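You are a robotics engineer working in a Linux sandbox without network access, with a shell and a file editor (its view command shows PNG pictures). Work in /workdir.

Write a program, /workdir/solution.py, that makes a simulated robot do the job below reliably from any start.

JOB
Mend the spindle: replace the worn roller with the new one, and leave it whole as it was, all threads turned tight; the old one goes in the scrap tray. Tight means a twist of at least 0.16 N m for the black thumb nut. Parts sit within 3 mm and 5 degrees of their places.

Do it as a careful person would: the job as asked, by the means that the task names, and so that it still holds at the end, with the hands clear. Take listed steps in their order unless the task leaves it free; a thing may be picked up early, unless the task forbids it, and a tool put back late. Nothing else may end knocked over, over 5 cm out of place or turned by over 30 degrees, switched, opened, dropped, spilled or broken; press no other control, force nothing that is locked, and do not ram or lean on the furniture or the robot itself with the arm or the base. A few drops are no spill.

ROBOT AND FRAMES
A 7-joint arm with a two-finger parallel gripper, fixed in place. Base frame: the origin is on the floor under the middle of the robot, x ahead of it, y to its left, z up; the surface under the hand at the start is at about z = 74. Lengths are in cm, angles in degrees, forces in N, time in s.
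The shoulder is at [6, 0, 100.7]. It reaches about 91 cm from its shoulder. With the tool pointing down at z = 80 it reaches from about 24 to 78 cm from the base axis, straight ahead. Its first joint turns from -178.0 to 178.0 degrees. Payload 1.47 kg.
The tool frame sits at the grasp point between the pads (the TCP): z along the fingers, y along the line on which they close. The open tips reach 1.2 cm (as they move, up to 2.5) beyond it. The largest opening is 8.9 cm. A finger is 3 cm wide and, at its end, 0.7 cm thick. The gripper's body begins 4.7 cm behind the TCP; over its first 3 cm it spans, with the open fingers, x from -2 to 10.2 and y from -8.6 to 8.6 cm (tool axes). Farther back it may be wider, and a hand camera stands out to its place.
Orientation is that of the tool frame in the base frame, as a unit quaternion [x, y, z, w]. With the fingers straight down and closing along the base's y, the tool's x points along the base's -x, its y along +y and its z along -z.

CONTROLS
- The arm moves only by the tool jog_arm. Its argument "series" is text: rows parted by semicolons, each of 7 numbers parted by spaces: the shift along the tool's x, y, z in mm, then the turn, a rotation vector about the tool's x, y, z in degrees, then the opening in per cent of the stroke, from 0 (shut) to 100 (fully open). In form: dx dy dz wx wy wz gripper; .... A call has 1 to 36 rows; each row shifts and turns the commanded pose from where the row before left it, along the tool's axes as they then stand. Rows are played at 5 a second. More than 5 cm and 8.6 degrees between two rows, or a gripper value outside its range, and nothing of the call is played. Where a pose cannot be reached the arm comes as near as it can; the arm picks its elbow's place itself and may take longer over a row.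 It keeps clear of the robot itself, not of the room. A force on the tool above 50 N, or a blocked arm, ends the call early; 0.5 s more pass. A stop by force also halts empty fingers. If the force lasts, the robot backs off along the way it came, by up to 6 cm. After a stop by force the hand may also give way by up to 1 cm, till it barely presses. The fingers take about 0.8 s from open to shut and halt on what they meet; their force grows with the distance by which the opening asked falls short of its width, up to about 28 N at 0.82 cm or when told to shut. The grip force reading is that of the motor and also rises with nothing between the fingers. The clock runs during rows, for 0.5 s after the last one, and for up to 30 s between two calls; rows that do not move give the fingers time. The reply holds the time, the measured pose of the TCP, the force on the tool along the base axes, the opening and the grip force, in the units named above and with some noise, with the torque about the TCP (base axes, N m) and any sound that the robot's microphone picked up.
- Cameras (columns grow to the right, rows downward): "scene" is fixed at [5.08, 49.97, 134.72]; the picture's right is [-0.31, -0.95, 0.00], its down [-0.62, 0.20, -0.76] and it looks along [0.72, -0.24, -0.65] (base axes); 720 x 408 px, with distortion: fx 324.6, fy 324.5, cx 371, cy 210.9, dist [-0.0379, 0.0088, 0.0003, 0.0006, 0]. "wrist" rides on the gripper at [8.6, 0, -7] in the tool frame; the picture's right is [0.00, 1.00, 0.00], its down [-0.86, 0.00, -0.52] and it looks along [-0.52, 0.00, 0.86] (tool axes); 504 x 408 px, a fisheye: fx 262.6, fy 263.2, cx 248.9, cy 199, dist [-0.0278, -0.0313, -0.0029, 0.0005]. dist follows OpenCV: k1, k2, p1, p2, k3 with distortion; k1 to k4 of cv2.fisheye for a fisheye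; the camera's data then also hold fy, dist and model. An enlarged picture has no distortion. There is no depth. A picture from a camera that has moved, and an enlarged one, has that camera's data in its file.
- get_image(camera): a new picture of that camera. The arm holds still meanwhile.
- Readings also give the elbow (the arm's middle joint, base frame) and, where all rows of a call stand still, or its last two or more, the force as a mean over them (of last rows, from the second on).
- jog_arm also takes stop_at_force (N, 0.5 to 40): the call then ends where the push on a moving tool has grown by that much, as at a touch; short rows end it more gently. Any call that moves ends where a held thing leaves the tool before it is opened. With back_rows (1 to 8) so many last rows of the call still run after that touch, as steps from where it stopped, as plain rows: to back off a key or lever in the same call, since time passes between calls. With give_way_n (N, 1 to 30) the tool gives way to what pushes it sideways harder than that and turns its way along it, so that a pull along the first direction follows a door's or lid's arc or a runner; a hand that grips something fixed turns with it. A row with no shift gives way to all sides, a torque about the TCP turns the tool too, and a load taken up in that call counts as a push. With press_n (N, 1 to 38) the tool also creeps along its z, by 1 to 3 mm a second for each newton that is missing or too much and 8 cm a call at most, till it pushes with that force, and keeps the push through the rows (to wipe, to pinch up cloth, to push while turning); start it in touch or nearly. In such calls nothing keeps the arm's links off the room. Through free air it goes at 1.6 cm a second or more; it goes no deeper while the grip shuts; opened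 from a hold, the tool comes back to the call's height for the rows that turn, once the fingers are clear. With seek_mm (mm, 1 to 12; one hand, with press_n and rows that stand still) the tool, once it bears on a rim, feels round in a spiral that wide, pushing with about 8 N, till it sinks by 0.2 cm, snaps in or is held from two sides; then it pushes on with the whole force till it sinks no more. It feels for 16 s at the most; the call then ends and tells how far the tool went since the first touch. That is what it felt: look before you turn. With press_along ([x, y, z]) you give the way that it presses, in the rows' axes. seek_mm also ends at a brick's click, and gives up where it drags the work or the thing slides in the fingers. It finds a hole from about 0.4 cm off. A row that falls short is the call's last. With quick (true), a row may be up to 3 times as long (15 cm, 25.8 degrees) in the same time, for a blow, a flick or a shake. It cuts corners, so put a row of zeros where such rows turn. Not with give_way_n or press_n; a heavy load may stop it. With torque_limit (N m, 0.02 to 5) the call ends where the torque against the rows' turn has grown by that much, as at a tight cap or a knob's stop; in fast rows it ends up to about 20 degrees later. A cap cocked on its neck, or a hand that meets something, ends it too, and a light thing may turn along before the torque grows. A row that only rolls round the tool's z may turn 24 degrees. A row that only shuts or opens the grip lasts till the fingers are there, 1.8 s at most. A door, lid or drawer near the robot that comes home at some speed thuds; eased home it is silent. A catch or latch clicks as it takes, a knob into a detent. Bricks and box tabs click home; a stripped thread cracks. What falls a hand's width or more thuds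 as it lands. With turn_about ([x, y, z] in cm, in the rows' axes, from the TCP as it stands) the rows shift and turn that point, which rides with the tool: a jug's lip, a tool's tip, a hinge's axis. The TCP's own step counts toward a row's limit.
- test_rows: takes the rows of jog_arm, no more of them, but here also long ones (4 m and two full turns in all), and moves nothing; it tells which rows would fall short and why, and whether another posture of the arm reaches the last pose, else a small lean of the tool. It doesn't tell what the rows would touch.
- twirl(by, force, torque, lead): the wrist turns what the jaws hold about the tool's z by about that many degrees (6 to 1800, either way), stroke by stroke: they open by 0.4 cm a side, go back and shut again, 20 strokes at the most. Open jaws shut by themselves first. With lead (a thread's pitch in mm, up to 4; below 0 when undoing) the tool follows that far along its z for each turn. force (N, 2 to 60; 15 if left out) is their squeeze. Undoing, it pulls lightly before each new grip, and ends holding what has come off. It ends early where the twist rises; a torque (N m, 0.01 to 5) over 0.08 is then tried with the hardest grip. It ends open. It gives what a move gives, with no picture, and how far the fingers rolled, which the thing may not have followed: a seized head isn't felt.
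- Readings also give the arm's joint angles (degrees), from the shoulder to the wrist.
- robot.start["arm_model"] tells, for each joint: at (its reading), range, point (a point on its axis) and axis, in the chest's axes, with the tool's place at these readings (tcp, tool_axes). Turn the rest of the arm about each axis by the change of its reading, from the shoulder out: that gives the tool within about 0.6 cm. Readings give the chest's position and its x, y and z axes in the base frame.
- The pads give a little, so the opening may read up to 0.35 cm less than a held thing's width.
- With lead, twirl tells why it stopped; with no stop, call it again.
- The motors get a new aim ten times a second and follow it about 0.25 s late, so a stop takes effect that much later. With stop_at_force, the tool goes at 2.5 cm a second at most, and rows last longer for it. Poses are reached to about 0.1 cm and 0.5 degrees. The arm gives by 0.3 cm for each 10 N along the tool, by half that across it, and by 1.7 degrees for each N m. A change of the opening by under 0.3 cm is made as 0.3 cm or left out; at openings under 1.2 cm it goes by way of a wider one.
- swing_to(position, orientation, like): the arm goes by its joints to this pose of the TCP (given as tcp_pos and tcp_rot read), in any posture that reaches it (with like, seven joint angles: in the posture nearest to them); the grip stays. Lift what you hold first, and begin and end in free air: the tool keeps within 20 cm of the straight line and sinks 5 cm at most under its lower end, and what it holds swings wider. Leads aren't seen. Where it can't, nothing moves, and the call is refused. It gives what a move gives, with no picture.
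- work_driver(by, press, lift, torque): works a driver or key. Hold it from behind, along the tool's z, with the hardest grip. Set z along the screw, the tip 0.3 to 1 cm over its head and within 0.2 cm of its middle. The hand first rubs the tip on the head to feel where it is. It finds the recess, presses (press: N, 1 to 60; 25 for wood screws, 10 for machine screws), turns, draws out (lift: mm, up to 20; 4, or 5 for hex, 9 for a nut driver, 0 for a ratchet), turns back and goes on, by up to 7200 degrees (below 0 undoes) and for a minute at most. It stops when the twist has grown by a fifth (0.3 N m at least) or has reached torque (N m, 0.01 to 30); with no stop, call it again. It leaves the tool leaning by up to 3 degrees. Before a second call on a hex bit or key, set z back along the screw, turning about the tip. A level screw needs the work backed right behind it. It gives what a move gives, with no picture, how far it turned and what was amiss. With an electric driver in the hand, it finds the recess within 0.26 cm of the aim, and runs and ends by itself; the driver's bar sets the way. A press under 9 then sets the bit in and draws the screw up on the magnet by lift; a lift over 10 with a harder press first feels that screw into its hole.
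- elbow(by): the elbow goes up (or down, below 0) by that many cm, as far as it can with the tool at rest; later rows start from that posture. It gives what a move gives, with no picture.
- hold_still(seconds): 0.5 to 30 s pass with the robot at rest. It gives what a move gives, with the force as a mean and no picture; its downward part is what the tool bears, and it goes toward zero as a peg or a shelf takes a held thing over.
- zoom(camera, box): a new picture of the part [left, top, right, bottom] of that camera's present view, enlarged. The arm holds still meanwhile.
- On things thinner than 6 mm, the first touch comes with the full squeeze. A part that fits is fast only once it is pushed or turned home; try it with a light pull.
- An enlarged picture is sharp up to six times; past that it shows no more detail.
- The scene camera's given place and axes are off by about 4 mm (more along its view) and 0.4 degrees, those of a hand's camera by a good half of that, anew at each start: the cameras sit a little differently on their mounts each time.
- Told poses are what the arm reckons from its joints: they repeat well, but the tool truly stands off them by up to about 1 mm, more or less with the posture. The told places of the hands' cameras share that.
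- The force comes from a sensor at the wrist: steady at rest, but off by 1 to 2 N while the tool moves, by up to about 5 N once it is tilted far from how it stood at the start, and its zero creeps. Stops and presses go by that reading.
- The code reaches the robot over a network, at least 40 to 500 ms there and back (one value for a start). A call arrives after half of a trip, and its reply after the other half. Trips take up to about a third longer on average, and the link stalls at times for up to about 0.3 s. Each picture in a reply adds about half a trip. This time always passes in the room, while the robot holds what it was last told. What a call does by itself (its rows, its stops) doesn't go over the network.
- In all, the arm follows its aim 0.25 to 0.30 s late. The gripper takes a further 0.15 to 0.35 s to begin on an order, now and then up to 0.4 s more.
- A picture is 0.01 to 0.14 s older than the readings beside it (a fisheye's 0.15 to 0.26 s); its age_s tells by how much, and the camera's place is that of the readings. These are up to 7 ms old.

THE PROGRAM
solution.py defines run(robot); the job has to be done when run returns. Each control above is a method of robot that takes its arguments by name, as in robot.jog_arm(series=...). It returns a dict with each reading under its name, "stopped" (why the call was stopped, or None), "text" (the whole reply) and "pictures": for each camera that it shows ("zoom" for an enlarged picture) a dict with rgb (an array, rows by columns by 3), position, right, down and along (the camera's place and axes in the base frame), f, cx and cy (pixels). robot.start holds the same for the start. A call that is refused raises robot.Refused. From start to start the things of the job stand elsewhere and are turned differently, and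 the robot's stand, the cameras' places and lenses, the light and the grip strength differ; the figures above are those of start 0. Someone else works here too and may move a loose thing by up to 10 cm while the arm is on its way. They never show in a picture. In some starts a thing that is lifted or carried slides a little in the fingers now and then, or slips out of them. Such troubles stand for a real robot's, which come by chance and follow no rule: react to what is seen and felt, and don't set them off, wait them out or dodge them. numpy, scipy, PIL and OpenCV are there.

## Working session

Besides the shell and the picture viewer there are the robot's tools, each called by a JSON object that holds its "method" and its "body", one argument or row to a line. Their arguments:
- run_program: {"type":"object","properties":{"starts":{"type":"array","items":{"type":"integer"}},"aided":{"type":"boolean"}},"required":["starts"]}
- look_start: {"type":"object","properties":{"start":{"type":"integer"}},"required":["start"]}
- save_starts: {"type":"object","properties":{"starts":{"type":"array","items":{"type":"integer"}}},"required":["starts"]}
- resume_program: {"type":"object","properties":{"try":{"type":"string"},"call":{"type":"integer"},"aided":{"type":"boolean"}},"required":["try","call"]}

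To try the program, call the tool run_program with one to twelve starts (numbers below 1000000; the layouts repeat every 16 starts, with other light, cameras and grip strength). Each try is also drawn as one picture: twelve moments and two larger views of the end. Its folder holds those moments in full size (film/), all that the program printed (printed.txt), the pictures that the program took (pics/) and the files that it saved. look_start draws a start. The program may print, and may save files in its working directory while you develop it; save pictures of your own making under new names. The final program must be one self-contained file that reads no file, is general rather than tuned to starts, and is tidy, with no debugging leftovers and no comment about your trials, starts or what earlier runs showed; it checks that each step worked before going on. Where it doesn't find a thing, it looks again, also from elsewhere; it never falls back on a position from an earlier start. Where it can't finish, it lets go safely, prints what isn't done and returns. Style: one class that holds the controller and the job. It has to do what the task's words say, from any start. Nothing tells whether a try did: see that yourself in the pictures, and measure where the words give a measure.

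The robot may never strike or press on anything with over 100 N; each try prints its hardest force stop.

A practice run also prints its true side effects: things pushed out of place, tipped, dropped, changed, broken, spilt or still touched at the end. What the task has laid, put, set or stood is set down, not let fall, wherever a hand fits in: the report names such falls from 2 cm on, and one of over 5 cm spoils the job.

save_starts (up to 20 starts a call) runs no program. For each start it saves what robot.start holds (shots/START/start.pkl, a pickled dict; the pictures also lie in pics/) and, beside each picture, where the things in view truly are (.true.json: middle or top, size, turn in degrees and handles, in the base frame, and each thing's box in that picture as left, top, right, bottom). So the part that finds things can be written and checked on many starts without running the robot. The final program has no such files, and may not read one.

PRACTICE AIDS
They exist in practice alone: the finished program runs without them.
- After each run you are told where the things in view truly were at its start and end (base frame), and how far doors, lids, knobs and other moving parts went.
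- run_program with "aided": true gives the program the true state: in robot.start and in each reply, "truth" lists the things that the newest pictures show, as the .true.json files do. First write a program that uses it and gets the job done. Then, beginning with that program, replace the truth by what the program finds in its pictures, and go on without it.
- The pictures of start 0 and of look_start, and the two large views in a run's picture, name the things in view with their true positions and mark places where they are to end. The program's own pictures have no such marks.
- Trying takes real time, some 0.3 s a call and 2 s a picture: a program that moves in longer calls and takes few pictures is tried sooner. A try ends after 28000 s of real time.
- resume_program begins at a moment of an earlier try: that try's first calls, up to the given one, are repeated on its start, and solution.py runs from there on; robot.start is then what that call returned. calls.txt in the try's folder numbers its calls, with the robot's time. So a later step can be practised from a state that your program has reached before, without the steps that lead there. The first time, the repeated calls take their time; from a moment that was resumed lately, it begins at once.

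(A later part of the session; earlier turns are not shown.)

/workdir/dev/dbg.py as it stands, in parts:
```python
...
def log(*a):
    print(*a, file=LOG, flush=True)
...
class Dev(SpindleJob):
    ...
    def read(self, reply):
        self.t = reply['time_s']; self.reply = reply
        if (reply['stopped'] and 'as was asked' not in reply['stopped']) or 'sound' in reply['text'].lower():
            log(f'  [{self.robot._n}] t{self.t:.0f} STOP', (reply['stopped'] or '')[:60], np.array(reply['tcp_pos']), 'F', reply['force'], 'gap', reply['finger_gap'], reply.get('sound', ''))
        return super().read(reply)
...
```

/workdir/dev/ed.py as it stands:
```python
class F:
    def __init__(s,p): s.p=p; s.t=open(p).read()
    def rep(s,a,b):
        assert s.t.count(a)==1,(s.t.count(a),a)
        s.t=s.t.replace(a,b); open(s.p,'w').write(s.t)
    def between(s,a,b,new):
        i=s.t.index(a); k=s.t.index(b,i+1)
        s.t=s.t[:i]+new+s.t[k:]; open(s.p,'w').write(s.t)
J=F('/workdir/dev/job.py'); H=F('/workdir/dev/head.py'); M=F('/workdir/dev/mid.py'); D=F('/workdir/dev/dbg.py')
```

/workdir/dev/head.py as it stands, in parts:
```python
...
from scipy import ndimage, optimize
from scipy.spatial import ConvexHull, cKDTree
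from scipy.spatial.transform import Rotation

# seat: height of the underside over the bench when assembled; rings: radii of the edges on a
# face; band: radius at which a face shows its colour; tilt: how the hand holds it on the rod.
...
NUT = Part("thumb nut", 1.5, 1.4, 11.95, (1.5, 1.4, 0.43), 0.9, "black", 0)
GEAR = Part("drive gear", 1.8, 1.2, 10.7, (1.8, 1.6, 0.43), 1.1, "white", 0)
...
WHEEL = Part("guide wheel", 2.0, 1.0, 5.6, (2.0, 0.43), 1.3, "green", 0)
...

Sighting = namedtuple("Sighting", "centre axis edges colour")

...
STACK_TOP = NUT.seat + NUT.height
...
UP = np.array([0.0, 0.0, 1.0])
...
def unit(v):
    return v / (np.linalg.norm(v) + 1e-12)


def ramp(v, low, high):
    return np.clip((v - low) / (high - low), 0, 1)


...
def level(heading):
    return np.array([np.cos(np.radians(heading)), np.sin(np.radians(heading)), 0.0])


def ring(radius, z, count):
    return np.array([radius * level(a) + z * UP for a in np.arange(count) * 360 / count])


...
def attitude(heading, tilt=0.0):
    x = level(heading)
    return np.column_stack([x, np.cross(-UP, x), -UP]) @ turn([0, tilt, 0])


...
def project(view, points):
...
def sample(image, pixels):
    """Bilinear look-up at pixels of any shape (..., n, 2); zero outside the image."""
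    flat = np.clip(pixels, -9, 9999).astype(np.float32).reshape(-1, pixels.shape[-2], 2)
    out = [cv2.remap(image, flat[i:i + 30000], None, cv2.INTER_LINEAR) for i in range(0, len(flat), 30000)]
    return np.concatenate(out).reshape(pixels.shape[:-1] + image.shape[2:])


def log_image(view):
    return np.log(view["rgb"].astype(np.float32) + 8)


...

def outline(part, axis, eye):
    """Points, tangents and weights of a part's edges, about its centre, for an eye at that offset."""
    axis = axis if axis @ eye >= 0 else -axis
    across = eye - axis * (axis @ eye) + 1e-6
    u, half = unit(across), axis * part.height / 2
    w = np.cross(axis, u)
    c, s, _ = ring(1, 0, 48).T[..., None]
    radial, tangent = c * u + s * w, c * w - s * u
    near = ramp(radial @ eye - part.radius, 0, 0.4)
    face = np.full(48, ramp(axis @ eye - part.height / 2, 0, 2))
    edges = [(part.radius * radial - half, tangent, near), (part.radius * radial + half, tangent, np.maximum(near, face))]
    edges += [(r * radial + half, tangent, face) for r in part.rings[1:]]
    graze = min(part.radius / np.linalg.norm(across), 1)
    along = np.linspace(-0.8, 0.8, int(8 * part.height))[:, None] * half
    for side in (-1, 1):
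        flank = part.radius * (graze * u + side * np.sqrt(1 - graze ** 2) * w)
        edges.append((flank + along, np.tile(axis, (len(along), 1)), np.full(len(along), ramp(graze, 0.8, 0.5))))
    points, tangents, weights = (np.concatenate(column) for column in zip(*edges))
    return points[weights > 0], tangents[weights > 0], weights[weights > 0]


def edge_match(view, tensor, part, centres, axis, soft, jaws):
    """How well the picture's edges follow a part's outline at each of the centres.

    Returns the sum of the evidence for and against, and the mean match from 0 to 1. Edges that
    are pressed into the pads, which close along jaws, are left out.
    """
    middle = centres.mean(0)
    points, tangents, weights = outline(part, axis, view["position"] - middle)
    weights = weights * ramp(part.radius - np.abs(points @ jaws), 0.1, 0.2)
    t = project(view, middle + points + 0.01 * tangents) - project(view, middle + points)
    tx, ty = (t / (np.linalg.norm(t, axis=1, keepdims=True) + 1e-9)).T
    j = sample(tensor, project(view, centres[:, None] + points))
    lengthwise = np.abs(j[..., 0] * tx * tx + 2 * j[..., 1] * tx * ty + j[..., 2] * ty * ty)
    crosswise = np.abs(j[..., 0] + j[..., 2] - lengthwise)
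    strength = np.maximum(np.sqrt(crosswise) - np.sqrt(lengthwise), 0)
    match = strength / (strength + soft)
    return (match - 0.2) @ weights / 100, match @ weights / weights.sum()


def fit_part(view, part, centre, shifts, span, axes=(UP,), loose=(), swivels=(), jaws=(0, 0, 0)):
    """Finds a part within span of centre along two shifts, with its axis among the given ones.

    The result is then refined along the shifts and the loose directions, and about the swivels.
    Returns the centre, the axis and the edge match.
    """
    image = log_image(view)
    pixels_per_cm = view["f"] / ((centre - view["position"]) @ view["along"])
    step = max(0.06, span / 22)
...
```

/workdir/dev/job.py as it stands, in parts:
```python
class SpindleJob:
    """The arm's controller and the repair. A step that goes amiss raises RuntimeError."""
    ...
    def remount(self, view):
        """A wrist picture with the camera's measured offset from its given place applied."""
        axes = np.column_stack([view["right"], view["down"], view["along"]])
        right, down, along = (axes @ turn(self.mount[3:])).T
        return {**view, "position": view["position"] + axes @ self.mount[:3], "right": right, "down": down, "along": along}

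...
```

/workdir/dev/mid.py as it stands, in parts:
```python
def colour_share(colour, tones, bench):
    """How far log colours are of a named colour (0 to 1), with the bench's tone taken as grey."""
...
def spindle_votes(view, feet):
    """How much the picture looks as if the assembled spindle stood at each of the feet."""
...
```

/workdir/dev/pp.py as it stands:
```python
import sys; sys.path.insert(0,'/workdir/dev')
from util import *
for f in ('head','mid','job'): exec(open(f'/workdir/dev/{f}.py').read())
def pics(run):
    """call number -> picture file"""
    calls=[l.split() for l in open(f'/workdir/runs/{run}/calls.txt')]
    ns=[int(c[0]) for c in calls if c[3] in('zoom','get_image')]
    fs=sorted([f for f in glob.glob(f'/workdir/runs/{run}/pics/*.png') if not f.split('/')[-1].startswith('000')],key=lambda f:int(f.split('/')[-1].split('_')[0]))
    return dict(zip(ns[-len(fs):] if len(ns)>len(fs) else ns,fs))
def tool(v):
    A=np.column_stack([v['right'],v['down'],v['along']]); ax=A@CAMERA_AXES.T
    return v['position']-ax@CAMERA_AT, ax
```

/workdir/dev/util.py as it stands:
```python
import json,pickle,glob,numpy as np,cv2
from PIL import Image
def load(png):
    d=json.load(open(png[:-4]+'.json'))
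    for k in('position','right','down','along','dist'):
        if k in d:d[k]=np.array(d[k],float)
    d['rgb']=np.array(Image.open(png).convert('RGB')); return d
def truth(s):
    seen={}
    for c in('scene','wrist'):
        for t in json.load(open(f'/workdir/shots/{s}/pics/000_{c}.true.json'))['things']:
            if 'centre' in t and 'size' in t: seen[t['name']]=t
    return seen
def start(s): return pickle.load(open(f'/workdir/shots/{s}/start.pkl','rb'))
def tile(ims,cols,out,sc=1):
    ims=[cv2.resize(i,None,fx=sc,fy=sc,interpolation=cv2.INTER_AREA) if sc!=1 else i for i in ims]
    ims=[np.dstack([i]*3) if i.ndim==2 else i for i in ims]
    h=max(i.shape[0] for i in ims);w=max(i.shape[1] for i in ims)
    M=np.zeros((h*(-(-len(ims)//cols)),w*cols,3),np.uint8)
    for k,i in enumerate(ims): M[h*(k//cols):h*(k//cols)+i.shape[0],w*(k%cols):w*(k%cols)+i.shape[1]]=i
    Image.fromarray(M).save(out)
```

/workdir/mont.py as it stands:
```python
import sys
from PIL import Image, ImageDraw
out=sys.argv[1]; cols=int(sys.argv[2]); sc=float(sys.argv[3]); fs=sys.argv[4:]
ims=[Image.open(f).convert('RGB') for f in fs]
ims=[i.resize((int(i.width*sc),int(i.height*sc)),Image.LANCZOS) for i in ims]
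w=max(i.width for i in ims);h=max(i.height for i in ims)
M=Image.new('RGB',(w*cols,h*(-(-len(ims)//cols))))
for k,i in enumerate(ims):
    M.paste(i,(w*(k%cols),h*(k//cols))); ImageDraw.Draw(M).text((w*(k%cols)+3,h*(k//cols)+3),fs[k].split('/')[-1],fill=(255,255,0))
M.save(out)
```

```bash
cd /workdir && for s in 1 2 6 8; do echo == $s; grep -E "TROUBLE|STOP|slide_on|twist|twirl" runs/016_start$s/log.txt | cut -c1-150; done; echo; grep -h "sight" runs/016_start*/log.txt | awk '{e=$(NF-1); c=$NF; sub("e","",e); sub("col","",c); if (c+0<0.6 || e+0<0.45) print}' | cut -c1-170
```

```text
== 1
  twirl {'by': -720, 'lead': -1.25} [63.66 21.2  88.81] twist 0.0 gap 4.35
  twirl {'by': -720, 'lead': -1.25} [63.67 21.17 89.04] twist -0.01 gap 4.35
  [37] t214 STOP it has come off its thread and is still held [63.63 21.15 89.56] F [-0.2, 0.6, -0.4] gap 2.85 
  twirl {'by': -720, 'lead': -1.25} [63.63 21.15 89.56] twist 0.0 gap 2.85
  slide_on height 2.75 seat 2.8 F [-0.6 -0.2 -0.4] miss [ 0.02 -0.05  0.  ]
  slide_on height 5.57 seat 5.6 F [-2.4 -0.2  4.8] miss [-0.02 -0.06  0.07]
  slide_on height 6.59 seat 6.6 F [-0.1  0.1  0.3] miss [-0.04 -0.01  0.02]
  slide_on height 8.40 seat 8.4 F [-0.1  0.4  0.3] miss [-0.01  0.03  0.02]
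  slide_on height 9.50 seat 9.5 F [-1.7  0.2  4.6] miss [ 0.03  0.04 -0.05]
  slide_on height 10.68 seat 10.7 F [-2.   0.2  5.7] miss [-0.    0.    0.02]
  slide_on height 12.41 seat 11.95 F [0.4 0.4 0.5] miss [-0.02  0.05 -0.  ]
  twirl {'by': 720, 'lead': 1.25, 'torque': 0.25} [63.64 21.18 89.11] twist 0.0 gap 4.47
  twirl {'by': 720, 'lead': 1.25, 'torque': 0.25} [63.59 21.19 88.91] twist -0.01 gap 4.47
  [284] t885 STOP the twist at the wrist rose to the torque asked for [63.59 21.19 88.93] F [0.1, 0.8, -0.5] gap 4.47 
  twirl {'by': 720, 'lead': 1.25, 'torque': 0.25} [63.59 21.19 88.93] twist 0.0 gap 4.47
  twist -0.01 gap 4.47
  twist 0.28 gap 2.91
== 2
  twirl {'by': -720, 'lead': -1.25} [67.15 10.65 88.97] twist 0.01 gap 4.49
  [36] t210 STOP it has come off its thread and is still held [67.11 10.57 89.86] F [-0.1, 0.1, -0.3] gap 2.99 
  twirl {'by': -720, 'lead': -1.25} [67.11 10.57 89.86] twist 0.01 gap 2.99
  slide_on height 2.82 seat 2.8 F [-0.7 -0.5  0.7] miss [-0.05 -0.02 -0.03]
  slide_on height 5.60 seat 5.6 F [-2.7 -0.8  5. ] miss [-0.02 -0.03 -0.06]
  slide_on height 6.58 seat 6.6 F [-0.7 -0.2  0.5] miss [ 0.01 -0.01  0.04]
  slide_on height 8.40 seat 8.4 F [-1.6  0.3  5.7] miss [-0.03  0.   -0.01]
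  slide_on height 9.50 seat 9.5 F [-2.5 -0.5  4.5] miss [ 0.03 -0.02 -0.07]
  slide_on height 12.22 seat 10.7 F [-0.8  0.1  0. ] miss [0.01 0.07 0.01]
  slide_on height 12.16 seat 10.7 F [-0.5 -0.2  0. ] miss [-0.01 -0.    0.04]
  [268] t750 STOP stopped in row 6: it sank and bears again, or is held from t [66.91 10.72 87.3 ] F [-0.4, -0.5, 0.5] gap 3.61 
  slide_on height 12.49 seat 11.95 F [-0.2  0.3  0.6] miss [-0.02  0.02  0.01]
  twirl {'by': 720, 'lead': 1.25, 'torque': 0.25} [67.19 10.66 88.84] twist 0.0 gap 4.49
  twirl {'by': 720, 'lead': 1.25, 'torque': 0.25} [67.07 10.59 88.59] twist 0.0 gap 4.49
  [291] t915 STOP the twist at the wrist rose to the torque asked for [67.12 10.61 88.61] F [-0.6, 0.0, 0.0] gap 4.49 
  twirl {'by': 720, 'lead': 1.25, 'torque': 0.25} [67.12 10.61 88.61] twist 0.0 gap 4.49
  twist 0.01 gap 4.49
  twist 0.18 gap 2.88
  twist 0.25 gap 2.88
  twist 0.23 gap 2.88
  twist 0.28 gap 2.88
== 6
  twirl {'by': -720, 'lead': -1.25} [70.78 14.13 88.91] twist 0.0 gap 4.48
  twirl {'by': -720, 'lead': -1.25} [70.7  14.07 89.18] twist 0.0 gap 4.48
  [37] t217 STOP it has come off its thread and is still held [70.7  14.1  89.73] F [0.0, 0.0, 0.1] gap 3.01 
  twirl {'by': -720, 'lead': -1.25} [70.7  14.1  89.73] twist -0.01 gap 3.01
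  slide_on height 2.84 seat 2.8 F [-0.5 -0.3  1.6] miss [-0.05 -0.03 -0.04]
  slide_on height 5.57 seat 5.6 F [-2.8 -0.9  6.4] miss [-0.01 -0.04  0.01]
  slide_on height 6.65 seat 6.6 F [-0.4  0.3  0.9] miss [-0.04  0.01  0.03]
  slide_on height 8.38 seat 8.4 F [-1.3 -0.3  4.7] miss [ 0.   -0.02 -0.03]
  slide_on height 9.52 seat 9.5 F [-1.5 -0.2  4.7] miss [-0.02  0.   -0.05]
  slide_on height 10.69 seat 10.7 F [-1.4  0.1  5.4] miss [-0.04 -0.02  0.06]
  slide_on height 12.49 seat 11.95 F [ 0.6 -0.3  0.7] miss [ 0.   -0.02  0.01]
  twirl {'by': 720, 'lead': 1.25, 'torque': 0.25} [70.69 14.12 88.94] twist 0.01 gap 4.36
  [283] t831 STOP the twist at the wrist rose to the torque asked for [70.73 14.11 88.79] F [0.4, -0.1, 0.3] gap 4.36 
  twirl {'by': 720, 'lead': 1.25, 'torque': 0.25} [70.73 14.11 88.79] twist 0.02 gap 4.36
  twist 0.01 gap 4.36
  twist 0.26 gap 2.92
  twist 0.27 gap 2.92
== 8
  twirl {'by': -720, 'lead': -1.25} [67.25 -3.56 89.09] twist 0.0 gap 4.36
  [59] t225 STOP it has come off its thread and is still held [67.24 -3.56 89.77] F [0.1, -0.3, -0.5] gap 2.83 
  twirl {'by': -720, 'lead': -1.25} [67.24 -3.56 89.77] twist -0.01 gap 2.83
  slide_on height 2.77 seat 2.8 F [ 0.8 -0.9  1.3] miss [ 0.04  0.09 -0.02]
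  slide_on height 5.58 seat 5.6 F [ 0.4 -0.3  0.8] miss [0.05 0.03 0.01]
  slide_on height 6.52 seat 6.6 F [-1.9  0.   5.8] miss [-0.04  0.03  0.04]
  slide_on height 8.36 seat 8.4 F [-1.4  0.2  5.6] miss [-0.    0.01  0.1 ]
  slide_on height 9.49 seat 9.5 F [-0.7 -0.5  6. ] miss [-0.01  0.04  0.01]
  [278] t662 STOP stopped in row 8: the held thing left the tool; the commande [ 67.21 -13.48  92.03] F [0.4, 0.3, 0.5] gap 0.0 
[280] t664 TROUBLE the drive gear is not in the fingers [ 67.22 -13.49  92.02]
  slide_on height 10.70 seat 10.7 F [0.2 0.3 0.8] miss [ 0.03 -0.01  0.07]
  slide_on height 12.35 seat 11.95 F [0.  0.5 0.1] miss [-0.01  0.01  0.03]
  twirl {'by': 720, 'lead': 1.25, 'torque': 0.25} [67.24 -3.59 88.92] twist 0.0 gap 4.36
  twirl {'by': 720, 'lead': 1.25, 'torque': 0.25} [67.19 -3.6  88.77] twist 0.01 gap 4.36
  [324] t861 STOP the twist at the wrist rose to the torque asked for [67.21 -3.52 88.77] F [1.0, 0.3, 0.1] gap 4.36 
  twirl {'by': 720, 'lead': 1.25, 'torque': 0.25} [67.21 -3.52 88.77] twist 0.01 gap 4.36
  twist 0.01 gap 4.36
  twist 0.31 gap 3.0

  [235] t663 sight collar c[59.28 30.19 74.58] d[0.04 0.04 0.  ] ax[0. 0. 1.] e0.87 col0.28
  [52] t245 sight drive gear c[67.08 10.59 85.24] d[-0.05 -0.01 -0.  ] ax[0. 0. 1.] e0.30 col1.00
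  [65] t272 sight drive gear c[59.22  4.54 74.52] d[ 0.09 -0.07 -0.02] ax[0. 0. 1.] e0.40 col1.00
  [65] t272 sight drive gear c[59.39  4.55 74.67] d[ 0.27 -0.06  0.13] ax[-0.16 -0.06  0.99] e0.42 col1.00
  [65] t272 sight drive gear c[58.92  4.62 75.4 ] d[-0.21  0.01 -0.34] ax[-0.96  0.26  0.  ] e0.26 col1.00
  [248] t695 sight drive gear c[59.24  4.53 74.54] d[ 0.02 -0.01  0.01] ax[0. 0. 1.] e0.39 col1.00
  [248] t695 sight drive gear c[59.44  4.54 74.72] d[ 0.22 -0.    0.19] ax[-0.18 -0.06  0.98] e0.42 col1.00
  [248] t695 sight drive gear c[58.75  4.53 75.1 ] d[-0.47 -0.01 -0.62] ax[ 1.   -0.02  0.  ] e0.25 col1.00
  [251] t703 sight drive gear c[59.22  4.53 74.55] d[-0.02  0.01  0.01] ax[0. 0. 1.] e0.43 col1.00
  [251] t703 sight drive gear c[59.08  4.61 75.58] d[-0.16  0.08 -0.16] ax[-0.96  0.28  0.  ] e0.26 col1.00
  [257] t716 sight drive gear c[66.76 10.56 89.48] d[-0.36 -0.07 -0.23] ax[0.11 0.02 0.99] e0.38 col0.91
  [259] t721 sight drive gear c[67.06 10.66 87.85] d[-0.04 -0.02 -0.12] ax[-0.04 -0.01  1.  ] e0.36 col0.90
  [265] t734 sight drive gear c[67.18 10.57 89.68] d[-0.01 -0.03  0.02] ax[ 0. -0.  1.] e0.36 col0.94
  [272] t755 sight drive gear c[67.16 10.7  85.27] d[0.03 0.09 0.03] ax[0. 0. 1.] e0.34 col1.00
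  [177] t516 sight new roller c[ 51.94 -51.22  75.43] d[-1.04 -1.24  0.05] ax[0. 0. 1.] e0.25 col0.29
  [177] t516 sight new roller c[ 52.07 -52.43  74.56] d[-0.91 -2.45 -0.82] ax[-0.07  0.1   0.99] e0.44 col0.83
  [257] t678 sight collar c[ 62.55 -24.94  74.6 ] d[ 0.02 -0.02  0.04] ax[0. 0. 1.] e0.87 col0.05
  [301] t759 sight drive gear c[ 64.92 -34.98  85.2 ] d[-0.06 -0.   -0.08] ax[0. 0. 1.] e0.41 col1.00
  [54] t250 sight drive gear c[67.12 17.66 85.29] d[-0.06  0.02 -0.02] ax[0. 0. 1.] e0.30 col1.00
  [265] t696 sight drive gear c[67.19 17.63 85.27] d[ 0.   -0.02 -0.04] ax[0. 0. 1.] e0.43 col1.00
  [54] t251 sight drive gear c[70.71 14.12 85.27] d[ 0.03 -0.   -0.  ] ax[0. 0. 1.] e0.42 col1.00
  [265] t690 sight drive gear c[70.71 14.12 85.27] d[ 0.03 -0.01 -0.  ] ax[0. 0. 1.] e0.44 col1.00
  [33] t49 sight thumb nut c[67.34 -3.24 87.  ] d[-0.15  0.31  0.35] ax[0. 0. 1.] e0.67 col0.33
  [288] t676 sight drive gear c[ 67.4  -13.44  74.65] d[-0.35  0.09 -0.01] ax[0. 0. 1.] e0.41 col1.00
  [288] t676 sight drive gear c[ 67.03 -12.24  75.7 ] d[-0.73  1.29 -0.16] ax[-0.23  0.97  0.  ] e0.23 col1.00
  [290] t685 sight drive gear c[ 67.39 -13.54  74.89] d[ 0.03 -0.18 -0.05] ax[0.23 0.15 0.96] e0.35 col1.00
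  [290] t685 sight drive gear c[ 67.49 -13.45  76.24] d[ 0.14 -0.09  0.11] ax[-0.72  0.69  0.  ] e0.21 col1.00
  [299] t703 sight drive gear c[67.11 -3.43 89.63] d[-0.1   0.05 -0.09] ax[ 0.04 -0.    1.  ] e0.36 col0.92
  [305] t716 sight drive gear c[67.32 -3.54 85.25] d[ 0.06 -0.01 -0.11] ax[0. 0. 1.] e0.29 col1.00
```

```bash
cd /workdir && python3 mont.py /tmp/a.png 3 0.8 runs/016_start8/pics/000_scene.png runs/016_start8/pics/000_wrist.png runs/016_start8/pics/004_wrist.png runs/016_start8/pics/007_wrist.png runs/016_start8/pics/025_wrist.png runs/016_start8/pics/029_wrist.png
python3 - <<'E'
import sys; sys.path.insert(0,'/workdir/dev')
from pp import *
p=pics('016_start3'); print(p[256],p[253],p[270])
p2=pics('016_start2'); print(p2[256],p2[258],p2[264], p2[51])
tile([load(f)['rgb'] for f in (p[253],p[256],p[270],p2[51],p2[256],p2[258])],3,'/tmp/b.png',0.9)
E
```

```text
/workdir/runs/016_start3/pics/288_zoom.png /workdir/runs/016_start3/pics/284_zoom.png /workdir/runs/016_start3/pics/302_zoom.png
/workdir/runs/016_start2/pics/289_zoom.png /workdir/runs/016_start2/pics/292_zoom.png /workdir/runs/016_start2/pics/298_zoom.png /workdir/runs/016_start2/pics/065_zoom.png
```

View /tmp/a.png

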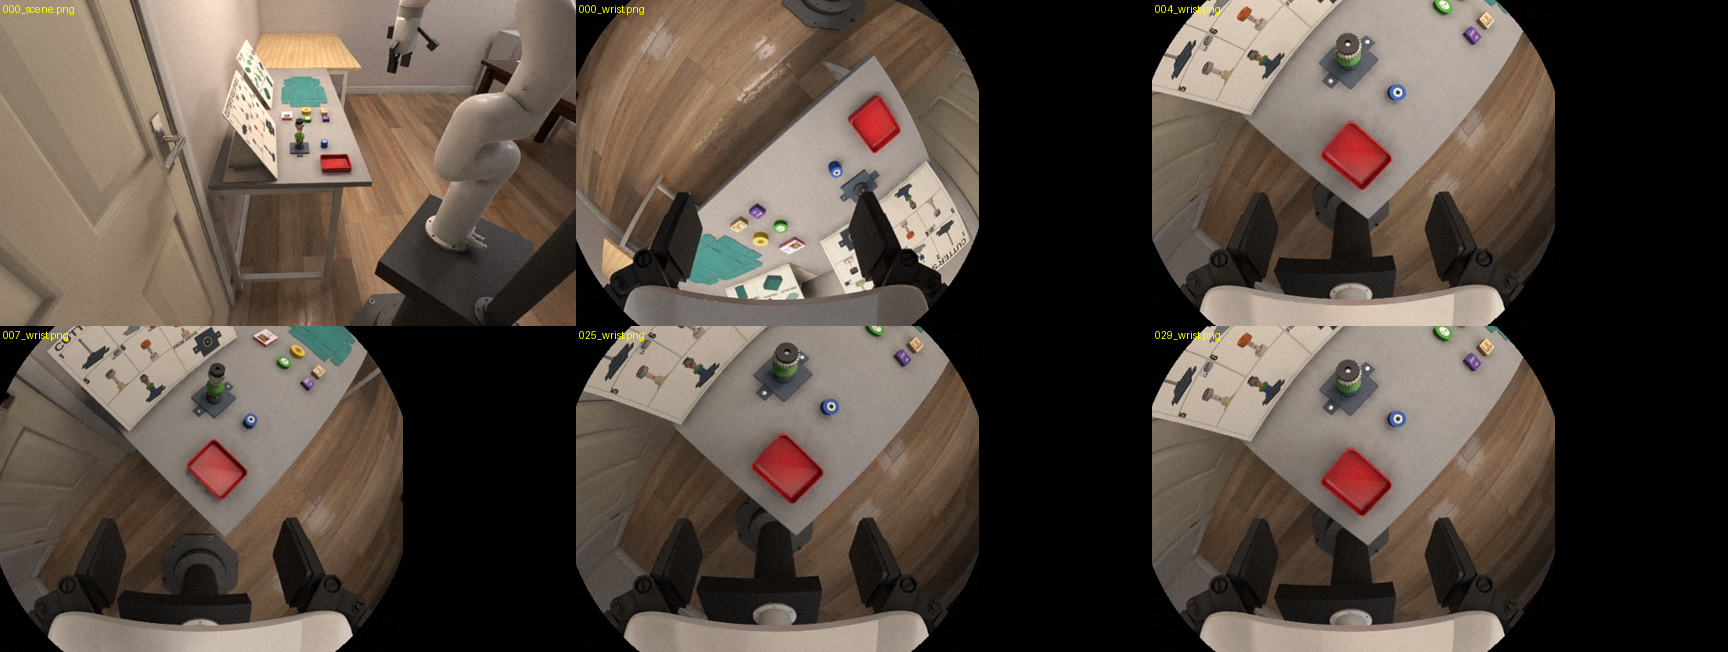

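View /tmp/b.png

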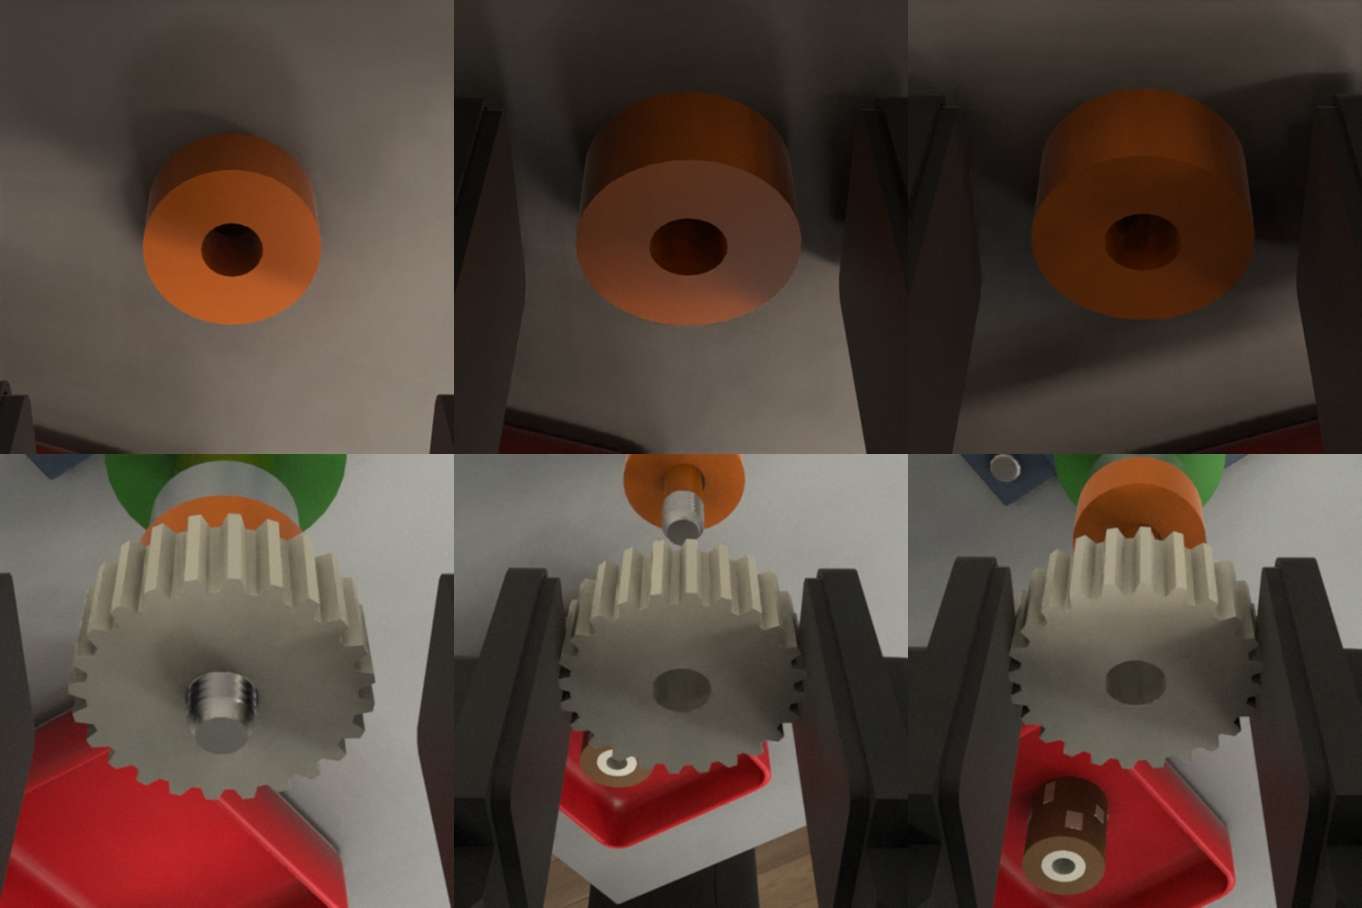

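```bash
cd /workdir && cat > /tmp/sv.py <<'E'
import sys; sys.path.insert(0,'/workdir/dev')
from pp import *
import os,re
def parts(view, foot):
    image = log_image(view)
    tones=lambda p: sample(image, project(view, foot[None,None] + p[None]))[0]
    wp = np.vstack([ring(1.5, WHEEL.seat + 0.9, 10), ring(1.8, WHEEL.seat + 0.4, 10)])
    g=colour_share("green", tones(wp), 0).mean()
    around, plate, nut = (tones(p) for p in (ring(8.5, 0, 16), ring(3.3, 0.6, 16), ring(0.8, STACK_TOP - 0.5, 8)))
    light=np.percentile(around.mean(1),65); tint=np.median(around[:,2]-around[:,0])
    return np.round([g, (light-nut.mean(1)).mean(), np.median(light-plate.mean(1)), np.median(plate[:,2]-plate[:,0]-tint)],2)
for run in sorted(os.listdir('runs')):
    if not os.path.exists(f'runs/{run}/log.txt'): continue
    m=re.findall(r'nut \[(.*?)\]',open(f'runs/{run}/log.txt').read())
    if not m or not os.path.exists(f'runs/{run}/pics/004_wrist.png'): continue
    foot=np.array([*map(float,m[-1].split()[:2]),74.])
    v=load(f'runs/{run}/pics/004_wrist.png')
    t=np.arange(-6,6,.5); near=foot+np.stack([*np.meshgrid(t,t),0*np.meshgrid(t,t)[0]],-1).reshape(-1,3)
    vo=spindle_votes(v,near); b=near[vo.argmax()]
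    print(run, round(vo.max(),2), (b-foot)[:2], parts(v,b))
E
python3 /tmp/sv.py
cat > /tmp/teeth.py <<'E'
import sys; sys.path.insert(0,'/workdir/dev')
from pp import *
p=pics('016_start2')
rows=[]
for n,part,c in ((51,GEAR,[67.08,10.59,85.24]),(32,NUT,[67.12,10.6,86.65])):
    v=load(p[n]); c,ax,e=fit_part(v,part,np.array(c),np.eye(3)[:2],0.8,loose=[unit(np.array(c)-v['position'])]); print(c,e)
    a=np.arange(0,360,0.25); r=np.arange(part.radius+0.25,part.radius-0.5,-0.005)
    P=c+part.height/2*UP+r[:,None,None]*np.array([level(x) for x in a])[None]
    im=sample(v['rgb'].astype(np.float32),project(v,P))
    im=np.clip(im*(1 if part is GEAR else 3),0,255).astype(np.uint8)
    for k in range(10,150,20): im[k,::8]=(255,255,0)
    s=np.log(im[58 if part is NUT else 72].mean(1)+8); f=np.abs(np.fft.rfft(s-s.mean())); print(np.argsort(-f[8:])[:4]+8)
    rows.append(im)
tile(rows,1,'/tmp/a.png')
E
python3 /tmp/teeth.py
```

```text
011_start0 0.3 [-0.5  0. ] [0.48 0.78 0.54 0.22]
012_start0 0.27 [0. 0.] [0.44 0.74 0.6  0.21]
012_start4 0.3 [0. 0.] [0.45 0.92 0.52 0.2 ]
012_start7 0.37 [0.  0.5] [0.5  0.87 0.51 0.24]
015_start10 0.28 [ 0.5 -0.5] [0.45 0.73 0.54 0.24]
016_start1 0.33 [0. 0.] [0.48 0.77 0.52 0.23]
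016_start2 0.4 [0. 0.] [0.57 0.88 0.53 0.23]
016_start3 0.38 [0.5 0. ] [0.52 0.89 0.57 0.24]
016_start5 0.32 [0. 0.] [0.45 0.79 0.6  0.22]
016_start6 0.36 [0.  0.5] [0.51 0.88 0.49 0.22]
016_start8 0.18 [0.5 0.5] [0.35 0.72 0.56 0.19]
[66.83762955 10.50400635 85.17855879] 0.2866453631544965
[19 18 20 17]
[67.37547301 10.70571318 87.10322904] 0.6207035171038531
[20 19 17 15]
```

View /tmp/a.png

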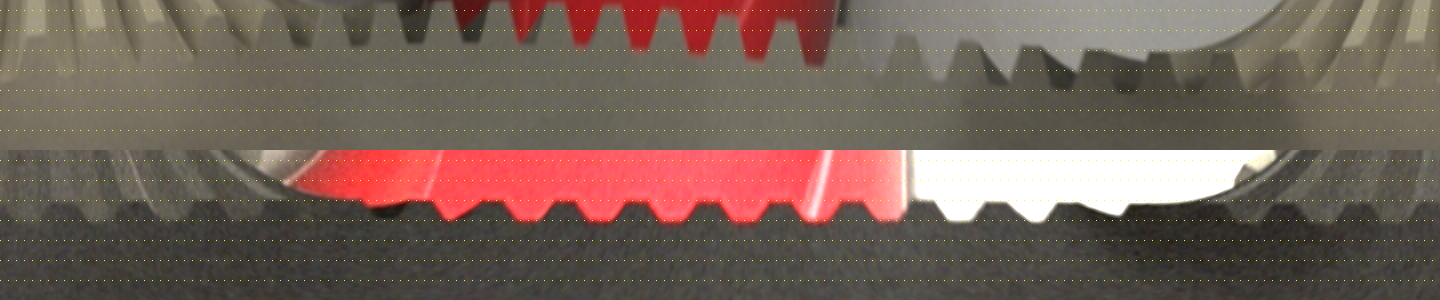

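```bash
cd /workdir && cp dev/head.py /tmp/head_old.py && cat > /tmp/e.py <<'E'
import sys; sys.path.insert(0,'/workdir/dev')
from ed import *
H.rep("from scipy.spatial import ConvexHull, cKDTree","from scipy.spatial import cKDTree")
H.between("# seat: height","Sighting = ",'''# seat: height of the underside over the bench when assembled; rings: radii of the round edges on
# a face; band: radius at which a face shows its colour; tilt: how the hand holds it on the rod;
# teeth, root: how many teeth the rim has, and the radius between them.
Part = namedtuple("Part", "name radius height seat rings band colour tilt teeth root", defaults=(0, 0, 0))
NUT = Part("thumb nut", 1.5, 1.4, 11.95, (0.43,), 0.9, "black", teeth=20, root=1.4)
GEAR = Part("drive gear", 1.8, 1.2, 10.7, (0.43,), 1.1, "white", teeth=24, root=1.6)
COLLAR = Part("collar", 1.25, 1.2, 9.5, (0.43,), 0.85, "orange")
BEARING = Part("ball bearing", 1.1, 1.1, 8.4, (0.91, 0.63, 0.43), 0.77, "red")
SLEEVE = Part("brass sleeve", 0.8, 1.8, 6.6, (0.43,), 0.62, "brass")
WHEEL = Part("guide wheel", 2.0, 1.0, 5.6, (0.43,), 1.3, "green")
WORN = Part("worn roller", 1.5, 2.8, 2.8, (0.8, 0.43), 1.15, "brown", tilt=30)
NEW = WORN._replace(name="new roller", colour="blue")
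SPACERS = (WHEEL, SLEEVE, BEARING, COLLAR, GEAR)

''')
H.between("def outline(","def fit_part(",'''def outline(part, axis, eye):
    """Points, tangents and weights of a part's edges, about its centre, for an eye at that offset.

    Each column of the weights is for one way in which the part's teeth may stand.
    """
    axis = axis if axis @ eye >= 0 else -axis
    across = eye - axis * (axis @ eye) + 1e-6
    u, half = unit(across), axis * part.height / 2
    w = np.cross(axis, u)
    count = 4 * part.teeth or 48
    c, s, _ = ring(1, 0, count).T[..., None]
    radial, tangent = c * u + s * w, c * w - s * u
    plain = np.full((count, 4), 48 / count)
    tips = np.tile(np.eye(4), (part.teeth, 1)) * 36 / part.teeth if part.teeth else plain
    near = ramp(radial @ eye - part.radius, 0, 0.4)[:, None]
    face = ramp(axis @ eye - part.height / 2, 0, 2)
    edges = [(part.radius * radial - half, tangent, tips * near),
             (part.radius * radial + half, tangent, tips * np.maximum(near, face)),
             (part.root * radial + half, tangent, np.roll(tips, 2, 0) * face * bool(part.teeth))]
    edges += [(r * radial + half, tangent, plain * face) for r in part.rings]
    graze = min(part.radius / np.linalg.norm(across), 1)
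    along = np.linspace(-0.8, 0.8, int(8 * part.height))[:, None] * half
    for side in (-1, 1):
        flank = part.radius * (graze * u + side * np.sqrt(1 - graze ** 2) * w)
        edges.append((flank + along, np.tile(axis, (len(along), 1)), np.full((len(along), 4), ramp(graze, 0.8, 0.5))))
    points, tangents, weights = (np.concatenate(column) for column in zip(*edges))
    shown = weights.any(1)
    return points[shown], tangents[shown], weights[shown]


def edge_match(view, tensor, part, centres, axis, soft, jaws):
    """How well the picture's edges follow a part's outline at each of the centres.

    Returns the sum of the evidence for and against, and the mean match from 0 to 1. Edges that
    are pressed into the pads, which close along jaws, are left out.
    """
    middle = centres.mean(0)
    points, tangents, weights = outline(part, axis, view["position"] - middle)
    weights = weights * ramp(part.radius - np.abs(points @ jaws), 0.1, 0.2)[:, None]
    t = project(view, middle + points + 0.01 * tangents) - project(view, middle + points)
    tx, ty = (t / (np.linalg.norm(t, axis=1, keepdims=True) + 1e-9)).T
    j = sample(tensor, project(view, centres[:, None] + points))
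    lengthwise = np.abs(j[..., 0] * tx * tx + 2 * j[..., 1] * tx * ty + j[..., 2] * ty * ty)
    crosswise = np.abs(j[..., 0] + j[..., 2] - lengthwise)
    strength = np.maximum(np.sqrt(crosswise) - np.sqrt(lengthwise), 0)
    match = strength / (strength + soft)
    return ((match - 0.2) @ weights).max(1) / 100, (match @ weights / weights.sum(0)).max(1)


''')
E
python3 /tmp/e.py
cat > dev/t2.py <<'E'
import sys; sys.path.insert(0,'/workdir/dev')
from pp import *
import re,os,time
old={}; exec(open('/tmp/head_old.py').read(),old)
from multiprocessing import Pool
name=sys.argv[1]
P={p.name:p for p in (NUT,*SPACERS,WORN,NEW)}[name]; Po=[v for v in old.values() if isinstance(v,old['Part']) and v.name==name][0]
jobs=[]
for run in sorted(r for r in os.listdir('runs') if r.startswith(tuple(sys.argv[2:]))):
    L=open(f'runs/{run}/log.txt').read().split('\n'); p=pics(run); mount=None; done=set()
    ms=[l for l in L if 'mount' in l]; 
    if not ms: continue
    mount=np.array(re.findall(r'mount \[(.*?)\]',ms[-1])[0].split(),float)
    for i,l in enumerate(L):
        m=re.match(r'\s+\[(\d+)\] t\d+ sight '+name+r' c\[(.*?)\] d\[(.*?)\]',l)
        if m and m[1] not in done:
            done.add(m[1]); c=np.array(m[2].split(),float); d=np.array(m[3].split(),float)
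            jobs.append((run,int(m[1]),p[int(m[1])-1],mount,c-d,L[i+1].startswith('  held')))
def go(j):
    run,n,f,mount,c,hand=j
    v=load(f); tcp,ax=tool(v)
    s=SpindleJob.__new__(SpindleJob); s.mount=mount; v=s.remount(v)
    out=f'{run} {n:3d} {"hand" if hand else "    "} z{c[2]:.1f}'
    for fit,part in ((old['fit_part'],Po),(fit_part,P)):
        t=time.process_time()
        if hand:
            x,y,z=ax.T; r=fit(v,part,c,[x,z],1.2,axes=[ax@attitude(0,P.tilt+a)[2] for a in range(-30,31,5)],loose=[y],swivels=[y],jaws=y)
        else: r=fit(v,part,c,np.eye(3)[:2],1.2,loose=[unit(c-v['position'])])
        out+=' | '+' '.join(f'{q:5.2f}' for q in r[0]-c)+f' t{np.degrees(np.arccos(min(1,abs(r[1][2])))):3.0f} e{r[2]:.2f} {time.process_time()-t:.1f}s'
    return out
with Pool(4) as pool:
    for o in pool.imap(go,jobs): print(o)
E
nproc; python3 dev/t2.py "drive gear" 016
```

```text
2Traceback (most recent call last):
  File "/workdir/dev/t2.py", line 18, in <module>
    jobs.append((run,int(m[1]),p[int(m[1])-1],mount,c-d,L[i+1].startswith('  held')))
                               ~^^^^^^^^^^^^^
KeyError: 74
```

```bash
cd /workdir && sed -i 's/p\[int(m\[1\])-1\]/(p.get(int(m[1])-1) or p[int(m[1])-2])/; s/Pool(4)/Pool(2)/' dev/t2.py && OMP_NUM_THREADS=1 python3 dev/t2.py "drive gear" 016
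```

```text
016_start1  54      z85.3 |  0.01 -0.01 -0.02 t  0 e0.48 0.3s |  0.01 -0.01 -0.03 t  0 e0.68 0.8s
016_start1  67      z74.6 |  0.08  0.01  0.02 t  0 e0.61 0.3s |  0.09  0.01  0.03 t  0 e0.82 0.7s
016_start1 250      z74.6 |  0.01  0.00  0.05 t  0 e0.62 0.2s |  0.01  0.00  0.05 t  0 e0.83 0.4s
016_start1 253      z74.7 | -0.01 -0.01 -0.05 t  0 e0.64 0.2s | -0.01 -0.02 -0.05 t  0 e0.84 0.4s
016_start1 259 hand z89.7 |  0.03  0.01  0.01 t  0 e0.56 1.2s |  0.03  0.01  0.01 t  0 e0.81 2.2s
016_start1 265      z85.3 |  0.01  0.02 -0.04 t  0 e0.47 0.3s |  0.01  0.01 -0.04 t  0 e0.65 0.3s
016_start2  52      z85.2 | -0.04 -0.01  0.01 t  0 e0.30 0.3s | -0.02  0.01  0.00 t  0 e0.67 0.4s
016_start2  65      z74.5 |  0.10 -0.07 -0.01 t  0 e0.40 0.2s |  0.11 -0.08  0.03 t  0 e0.83 0.4s
016_start2 248      z74.5 | -0.00 -0.01 -0.04 t  0 e0.39 0.3s |  0.02 -0.02  0.03 t  0 e0.82 0.4s
016_start2 251      z74.5 | -0.02  0.01  0.01 t  0 e0.43 0.3s | -0.03  0.01  0.01 t  0 e0.84 0.3s
016_start2 257 hand z89.7 | -0.58 -0.12 -0.43 t  8 e0.39 1.3s |  0.00 -0.02  0.04 t  1 e0.78 2.4s
016_start2 259 hand z88.0 |  0.01 -0.02 -0.06 t  2 e0.36 1.2s |  0.31  0.04  0.27 t  7 e0.76 2.2s
016_start2 265 hand z89.7 | -0.19 -0.07 -0.18 t  2 e0.37 1.3s |  0.26  0.01  0.31 t  3 e0.76 2.3s
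016_start2 272      z85.2 |  0.02  0.08  0.02 t  0 e0.34 0.3s |  0.01  0.08  0.02 t  0 e0.59 0.4s
016_start3  54      z85.3 |  0.00  0.00  0.00 t  0 e0.47 0.3s |  0.01  0.00  0.00 t  0 e0.66 0.5s
016_start3  67      z74.6 |  0.07 -0.10  0.05 t  0 e0.63 0.3s |  0.07 -0.10  0.05 t  0 e0.83 0.5s
016_start3 286      z74.6 | -0.02  0.03 -0.01 t  0 e0.63 0.3s | -0.02  0.03 -0.00 t  0 e0.85 0.4s
016_start3 289      z74.6 | -0.03 -0.05 -0.01 t  0 e0.62 0.2s | -0.03 -0.05 -0.01 t  0 e0.83 0.3s
016_start3 295 hand z89.7 | -0.01  0.02 -0.03 t  1 e0.50 1.4s | -0.01  0.02 -0.03 t  1 e0.72 3.0s
016_start3 301      z85.3 | -0.04 -0.02 -0.05 t  0 e0.41 0.2s | -0.04 -0.02 -0.04 t  0 e0.58 0.4s
016_start5  54      z85.3 | -0.06  0.02 -0.03 t  0 e0.30 0.2s |  0.03  0.04  0.04 t  0 e0.67 0.7s
016_start5  67      z74.6 |  0.05 -0.08  0.03 t  0 e0.59 0.3s |  0.06 -0.08  0.04 t  0 e0.77 0.4s
016_start5 250      z74.6 | -0.00 -0.01  0.01 t  0 e0.57 0.3s |  0.01 -0.01  0.04 t  0 e0.79 0.4s
016_start5 253      z74.7 |  0.04  0.09  0.02 t  0 e0.58 0.3s |  0.04  0.09  0.01 t  0 e0.80 0.4s
016_start5 259 hand z89.7 | -0.02 -0.01 -0.01 t  0 e0.53 1.3s | -0.03 -0.02 -0.02 t  0 e0.74 2.3s
016_start5 265      z85.3 | -0.00 -0.02 -0.04 t  0 e0.43 0.3s |  0.01 -0.02 -0.03 t  0 e0.60 0.4s
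016_start6  54      z85.3 |  0.04  0.00 -0.01 t  0 e0.42 0.3s |  0.03  0.00 -0.01 t  0 e0.59 0.6s
016_start6  67      z74.6 | -0.01  0.12 -0.02 t  0 e0.63 0.2s | -0.01  0.13 -0.01 t  0 e0.83 0.5s
016_start6 250      z74.6 |  0.04 -0.01  0.01 t  0 e0.63 0.3s |  0.04 -0.01  0.02 t  0 e0.84 0.4s
016_start6 253      z74.6 | -0.03  0.03 -0.04 t  0 e0.62 0.2s | -0.03  0.04 -0.03 t  0 e0.82 0.4s
016_start6 259 hand z89.7 | -0.02  0.01  0.06 t  0 e0.55 1.2s | -0.05  0.01  0.03 t  1 e0.77 2.4s
016_start6 265      z85.3 |  0.03 -0.01 -0.01 t  0 e0.44 0.2s |  0.04 -0.01 -0.00 t  0 e0.58 0.4s
016_start8  75      z85.4 |  0.01  0.03  0.01 t  0 e0.48 0.2s |  0.02  0.03  0.02 t  0 e0.64 0.4s
016_start8  88      z74.7 | -0.02  0.04 -0.03 t  0 e0.62 0.2s | -0.01  0.03 -0.01 t  0 e0.82 0.4s
016_start8 271      z74.6 | -0.03 -0.01 -0.01 t  0 e0.63 0.3s | -0.02 -0.02  0.01 t  0 e0.84 0.6s
016_start8 274      z74.6 |  0.04 -0.00 -0.00 t  0 e0.62 0.2s |  0.05 -0.01  0.00 t  0 e0.83 0.4s
016_start8 288      z74.7 | -0.34  0.09 -0.02 t  0 e0.41 0.3s | -0.34  0.11  0.12 t  0 e0.82 0.3s
016_start8 290      z74.9 |  0.09  0.03 -0.29 t  0 e0.45 0.3s |  0.10  0.02 -0.29 t  0 e0.82 0.4s
016_start8 293      z74.7 |  0.03 -0.05 -0.01 t  0 e0.54 0.3s |  0.04 -0.06 -0.00 t  0 e0.80 0.6s
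016_start8 299 hand z89.7 | -0.26  0.06 -0.24 t  3 e0.34 1.3s | -0.00  0.05 -0.01 t  0 e0.70 2.3s
016_start8 305      z85.4 |  0.06 -0.02 -0.06 t  0 e0.31 0.3s |  0.04 -0.01 -0.06 t  0 e0.57 0.5s
```

```bash
cd /workdir && OMP_NUM_THREADS=1 python3 dev/t2.py "thumb nut" 016_start3 016_start8 016_start2 | awk '$2>40 || 1' | cut -c5-120
```

```text
start2   6      z86.7 | -0.22  0.01 -0.07 t  0 e0.64 0.3s | -0.22  0.02 -0.06 t  0 e0.82 0.4s
start2   8      z86.7 | -0.18 -0.10 -0.04 t  0 e0.61 0.3s | -0.19 -0.09 -0.06 t  0 e0.84 0.4s
start2  10      z86.6 | -0.18 -0.08 -0.04 t  0 e0.66 0.2s | -0.18 -0.08 -0.03 t  0 e0.90 0.3s
start2  12      z86.7 | -0.15 -0.09 -0.03 t  0 e0.63 0.2s | -0.16 -0.09 -0.04 t  0 e0.83 0.4s
start2  21      z86.6 |  0.00 -0.00 -0.00 t  0 e0.64 0.2s |  0.00 -0.00 -0.00 t  0 e0.82 0.3s
start2  33      z86.6 | -0.01  0.01 -0.00 t  0 e0.63 0.3s |  0.01  0.01  0.02 t  0 e0.85 0.3s
start2  48      z74.6 |  0.08 -0.12 -0.04 t  0 e0.62 0.2s |  0.10 -0.14  0.00 t  0 e0.81 0.3s
start2 275      z74.6 |  0.03  0.04 -0.00 t  0 e0.61 0.2s |  0.04  0.02  0.02 t  0 e0.80 0.3s
start2 278      z74.6 | -0.03 -0.01  0.02 t  0 e0.60 0.3s | -0.03 -0.01  0.02 t  0 e0.82 0.4s
start2 284 hand z89.8 | -0.03 -0.03 -0.03 t  0 e0.60 1.4s | -0.06 -0.04 -0.05 t  0 e0.86 2.0s
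start2 293      z86.6 | -0.05 -0.00 -0.02 t  0 e0.64 0.3s | -0.02 -0.01  0.00 t  0 e0.85 0.3s
start2 297      z86.6 | -0.01  0.01  0.05 t  0 e0.64 0.3s | -0.04  0.00  0.01 t  0 e0.87 0.3s
start3   6      z86.7 | -0.53  0.05 -0.05 t  0 e0.65 0.3s | -0.53  0.04 -0.05 t  0 e0.88 0.4s
start3   8      z86.7 | -0.48  0.24 -0.01 t  0 e0.63 0.3s | -0.48  0.22  0.00 t  0 e0.83 0.4s
start3  10      z86.7 | -0.45  0.24  0.02 t  0 e0.67 0.2s | -0.43  0.25  0.05 t  0 e0.91 0.3s
start3  12      z86.6 | -0.47  0.25 -0.03 t  0 e0.65 0.3s | -0.47  0.25 -0.04 t  0 e0.88 0.3s
start3  21      z86.6 | -0.01  0.02  0.00 t  0 e0.66 0.2s | -0.01  0.02 -0.00 t  0 e0.88 0.3s
start3  33      z86.6 | -0.01 -0.00 -0.03 t  0 e0.64 0.2s |  0.00 -0.01 -0.01 t  0 e0.85 0.3s
start3  50      z74.7 | -0.00 -0.09  0.03 t  0 e0.63 0.3s | -0.02 -0.10  0.07 t  0 e0.84 0.4s
start3 304      z74.7 |  0.04 -0.02 -0.02 t  0 e0.62 0.2s |  0.04 -0.02 -0.00 t  0 e0.82 0.3s
start3 307      z74.7 | -0.02  0.06  0.02 t  0 e0.61 0.2s | -0.04  0.05  0.04 t  0 e0.82 0.4s
start3 313 hand z89.8 | -0.03  0.00 -0.04 t  0 e0.50 1.3s |  0.00 -0.02  0.00 t  0 e0.74 1.9s
start3 319 hand z89.8 |  0.03 -0.01  0.03 t  0 e0.52 1.3s |  0.02 -0.01  0.03 t  0 e0.77 2.0s
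start3 325 hand z89.8 |  0.00 -0.01 -0.01 t  1 e0.49 1.3s |  0.01 -0.01 -0.01 t  1 e0.76 1.7s
start3 334      z86.6 | -0.01  0.01 -0.01 t  0 e0.62 0.2s | -0.01  0.01 -0.01 t  0 e0.86 0.3s
start3 338      z86.6 | -0.04  0.01 -0.01 t  0 e0.63 0.3s | -0.04  0.02 -0.01 t  0 e0.84 0.3s
start8  29      z86.7 | -0.30 -0.01 -0.02 t  0 e0.62 0.3s | -0.29 -0.01 -0.01 t  0 e0.82 0.3s
start8  31      z86.6 | -0.24 -0.01  0.10 t  0 e0.64 0.3s | -0.25  0.00  0.08 t  0 e0.86 0.4s
start8  33      z86.7 | -0.23  0.03  0.08 t  0 e0.67 0.3s | -0.23  0.04  0.09 t  0 e0.89 0.3s
start8  35      z86.6 | -0.22  0.02  0.03 t  0 e0.64 0.3s | -0.23  0.02  0.01 t  0 e0.84 0.4s
start8  44      z86.7 | -0.03 -0.01 -0.04 t  0 e0.63 0.2s | -0.03 -0.00 -0.03 t  0 e0.87 0.3s
start8  56      z86.7 | -0.06  0.05 -0.06 t  0 e0.64 0.2s | -0.03  0.05 -0.04 t  0 e0.84 0.3s
start8  71      z74.8 |  0.01  0.01 -0.03 t  0 e0.63 0.2s |  0.03  0.01 -0.01 t  0 e0.85 0.3s
start8 308      z74.7 |  0.02 -0.01  0.01 t  0 e0.63 0.3s |  0.05 -0.01  0.06 t  0 e0.85 0.3s
start8 311      z74.8 | -0.03 -0.00 -0.08 t  0 e0.56 0.3s | -0.00  0.00 -0.05 t  0 e0.74 0.3s
start8 317 hand z89.9 | -0.01  0.05 -0.07 t  1 e0.53 1.3s |  0.10  0.04  0.02 t  1 e0.76 1.8s
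start8 326      z86.7 | -0.03  0.03 -0.03 t  0 e0.63 0.2s | -0.03  0.02 -0.03 t  0 e0.84 0.3s
start8 330      z86.7 | -0.04  0.03 -0.04 t  0 e0.63 0.3s | -0.01  0.03 -0.02 t  0 e0.84 0.4s
```

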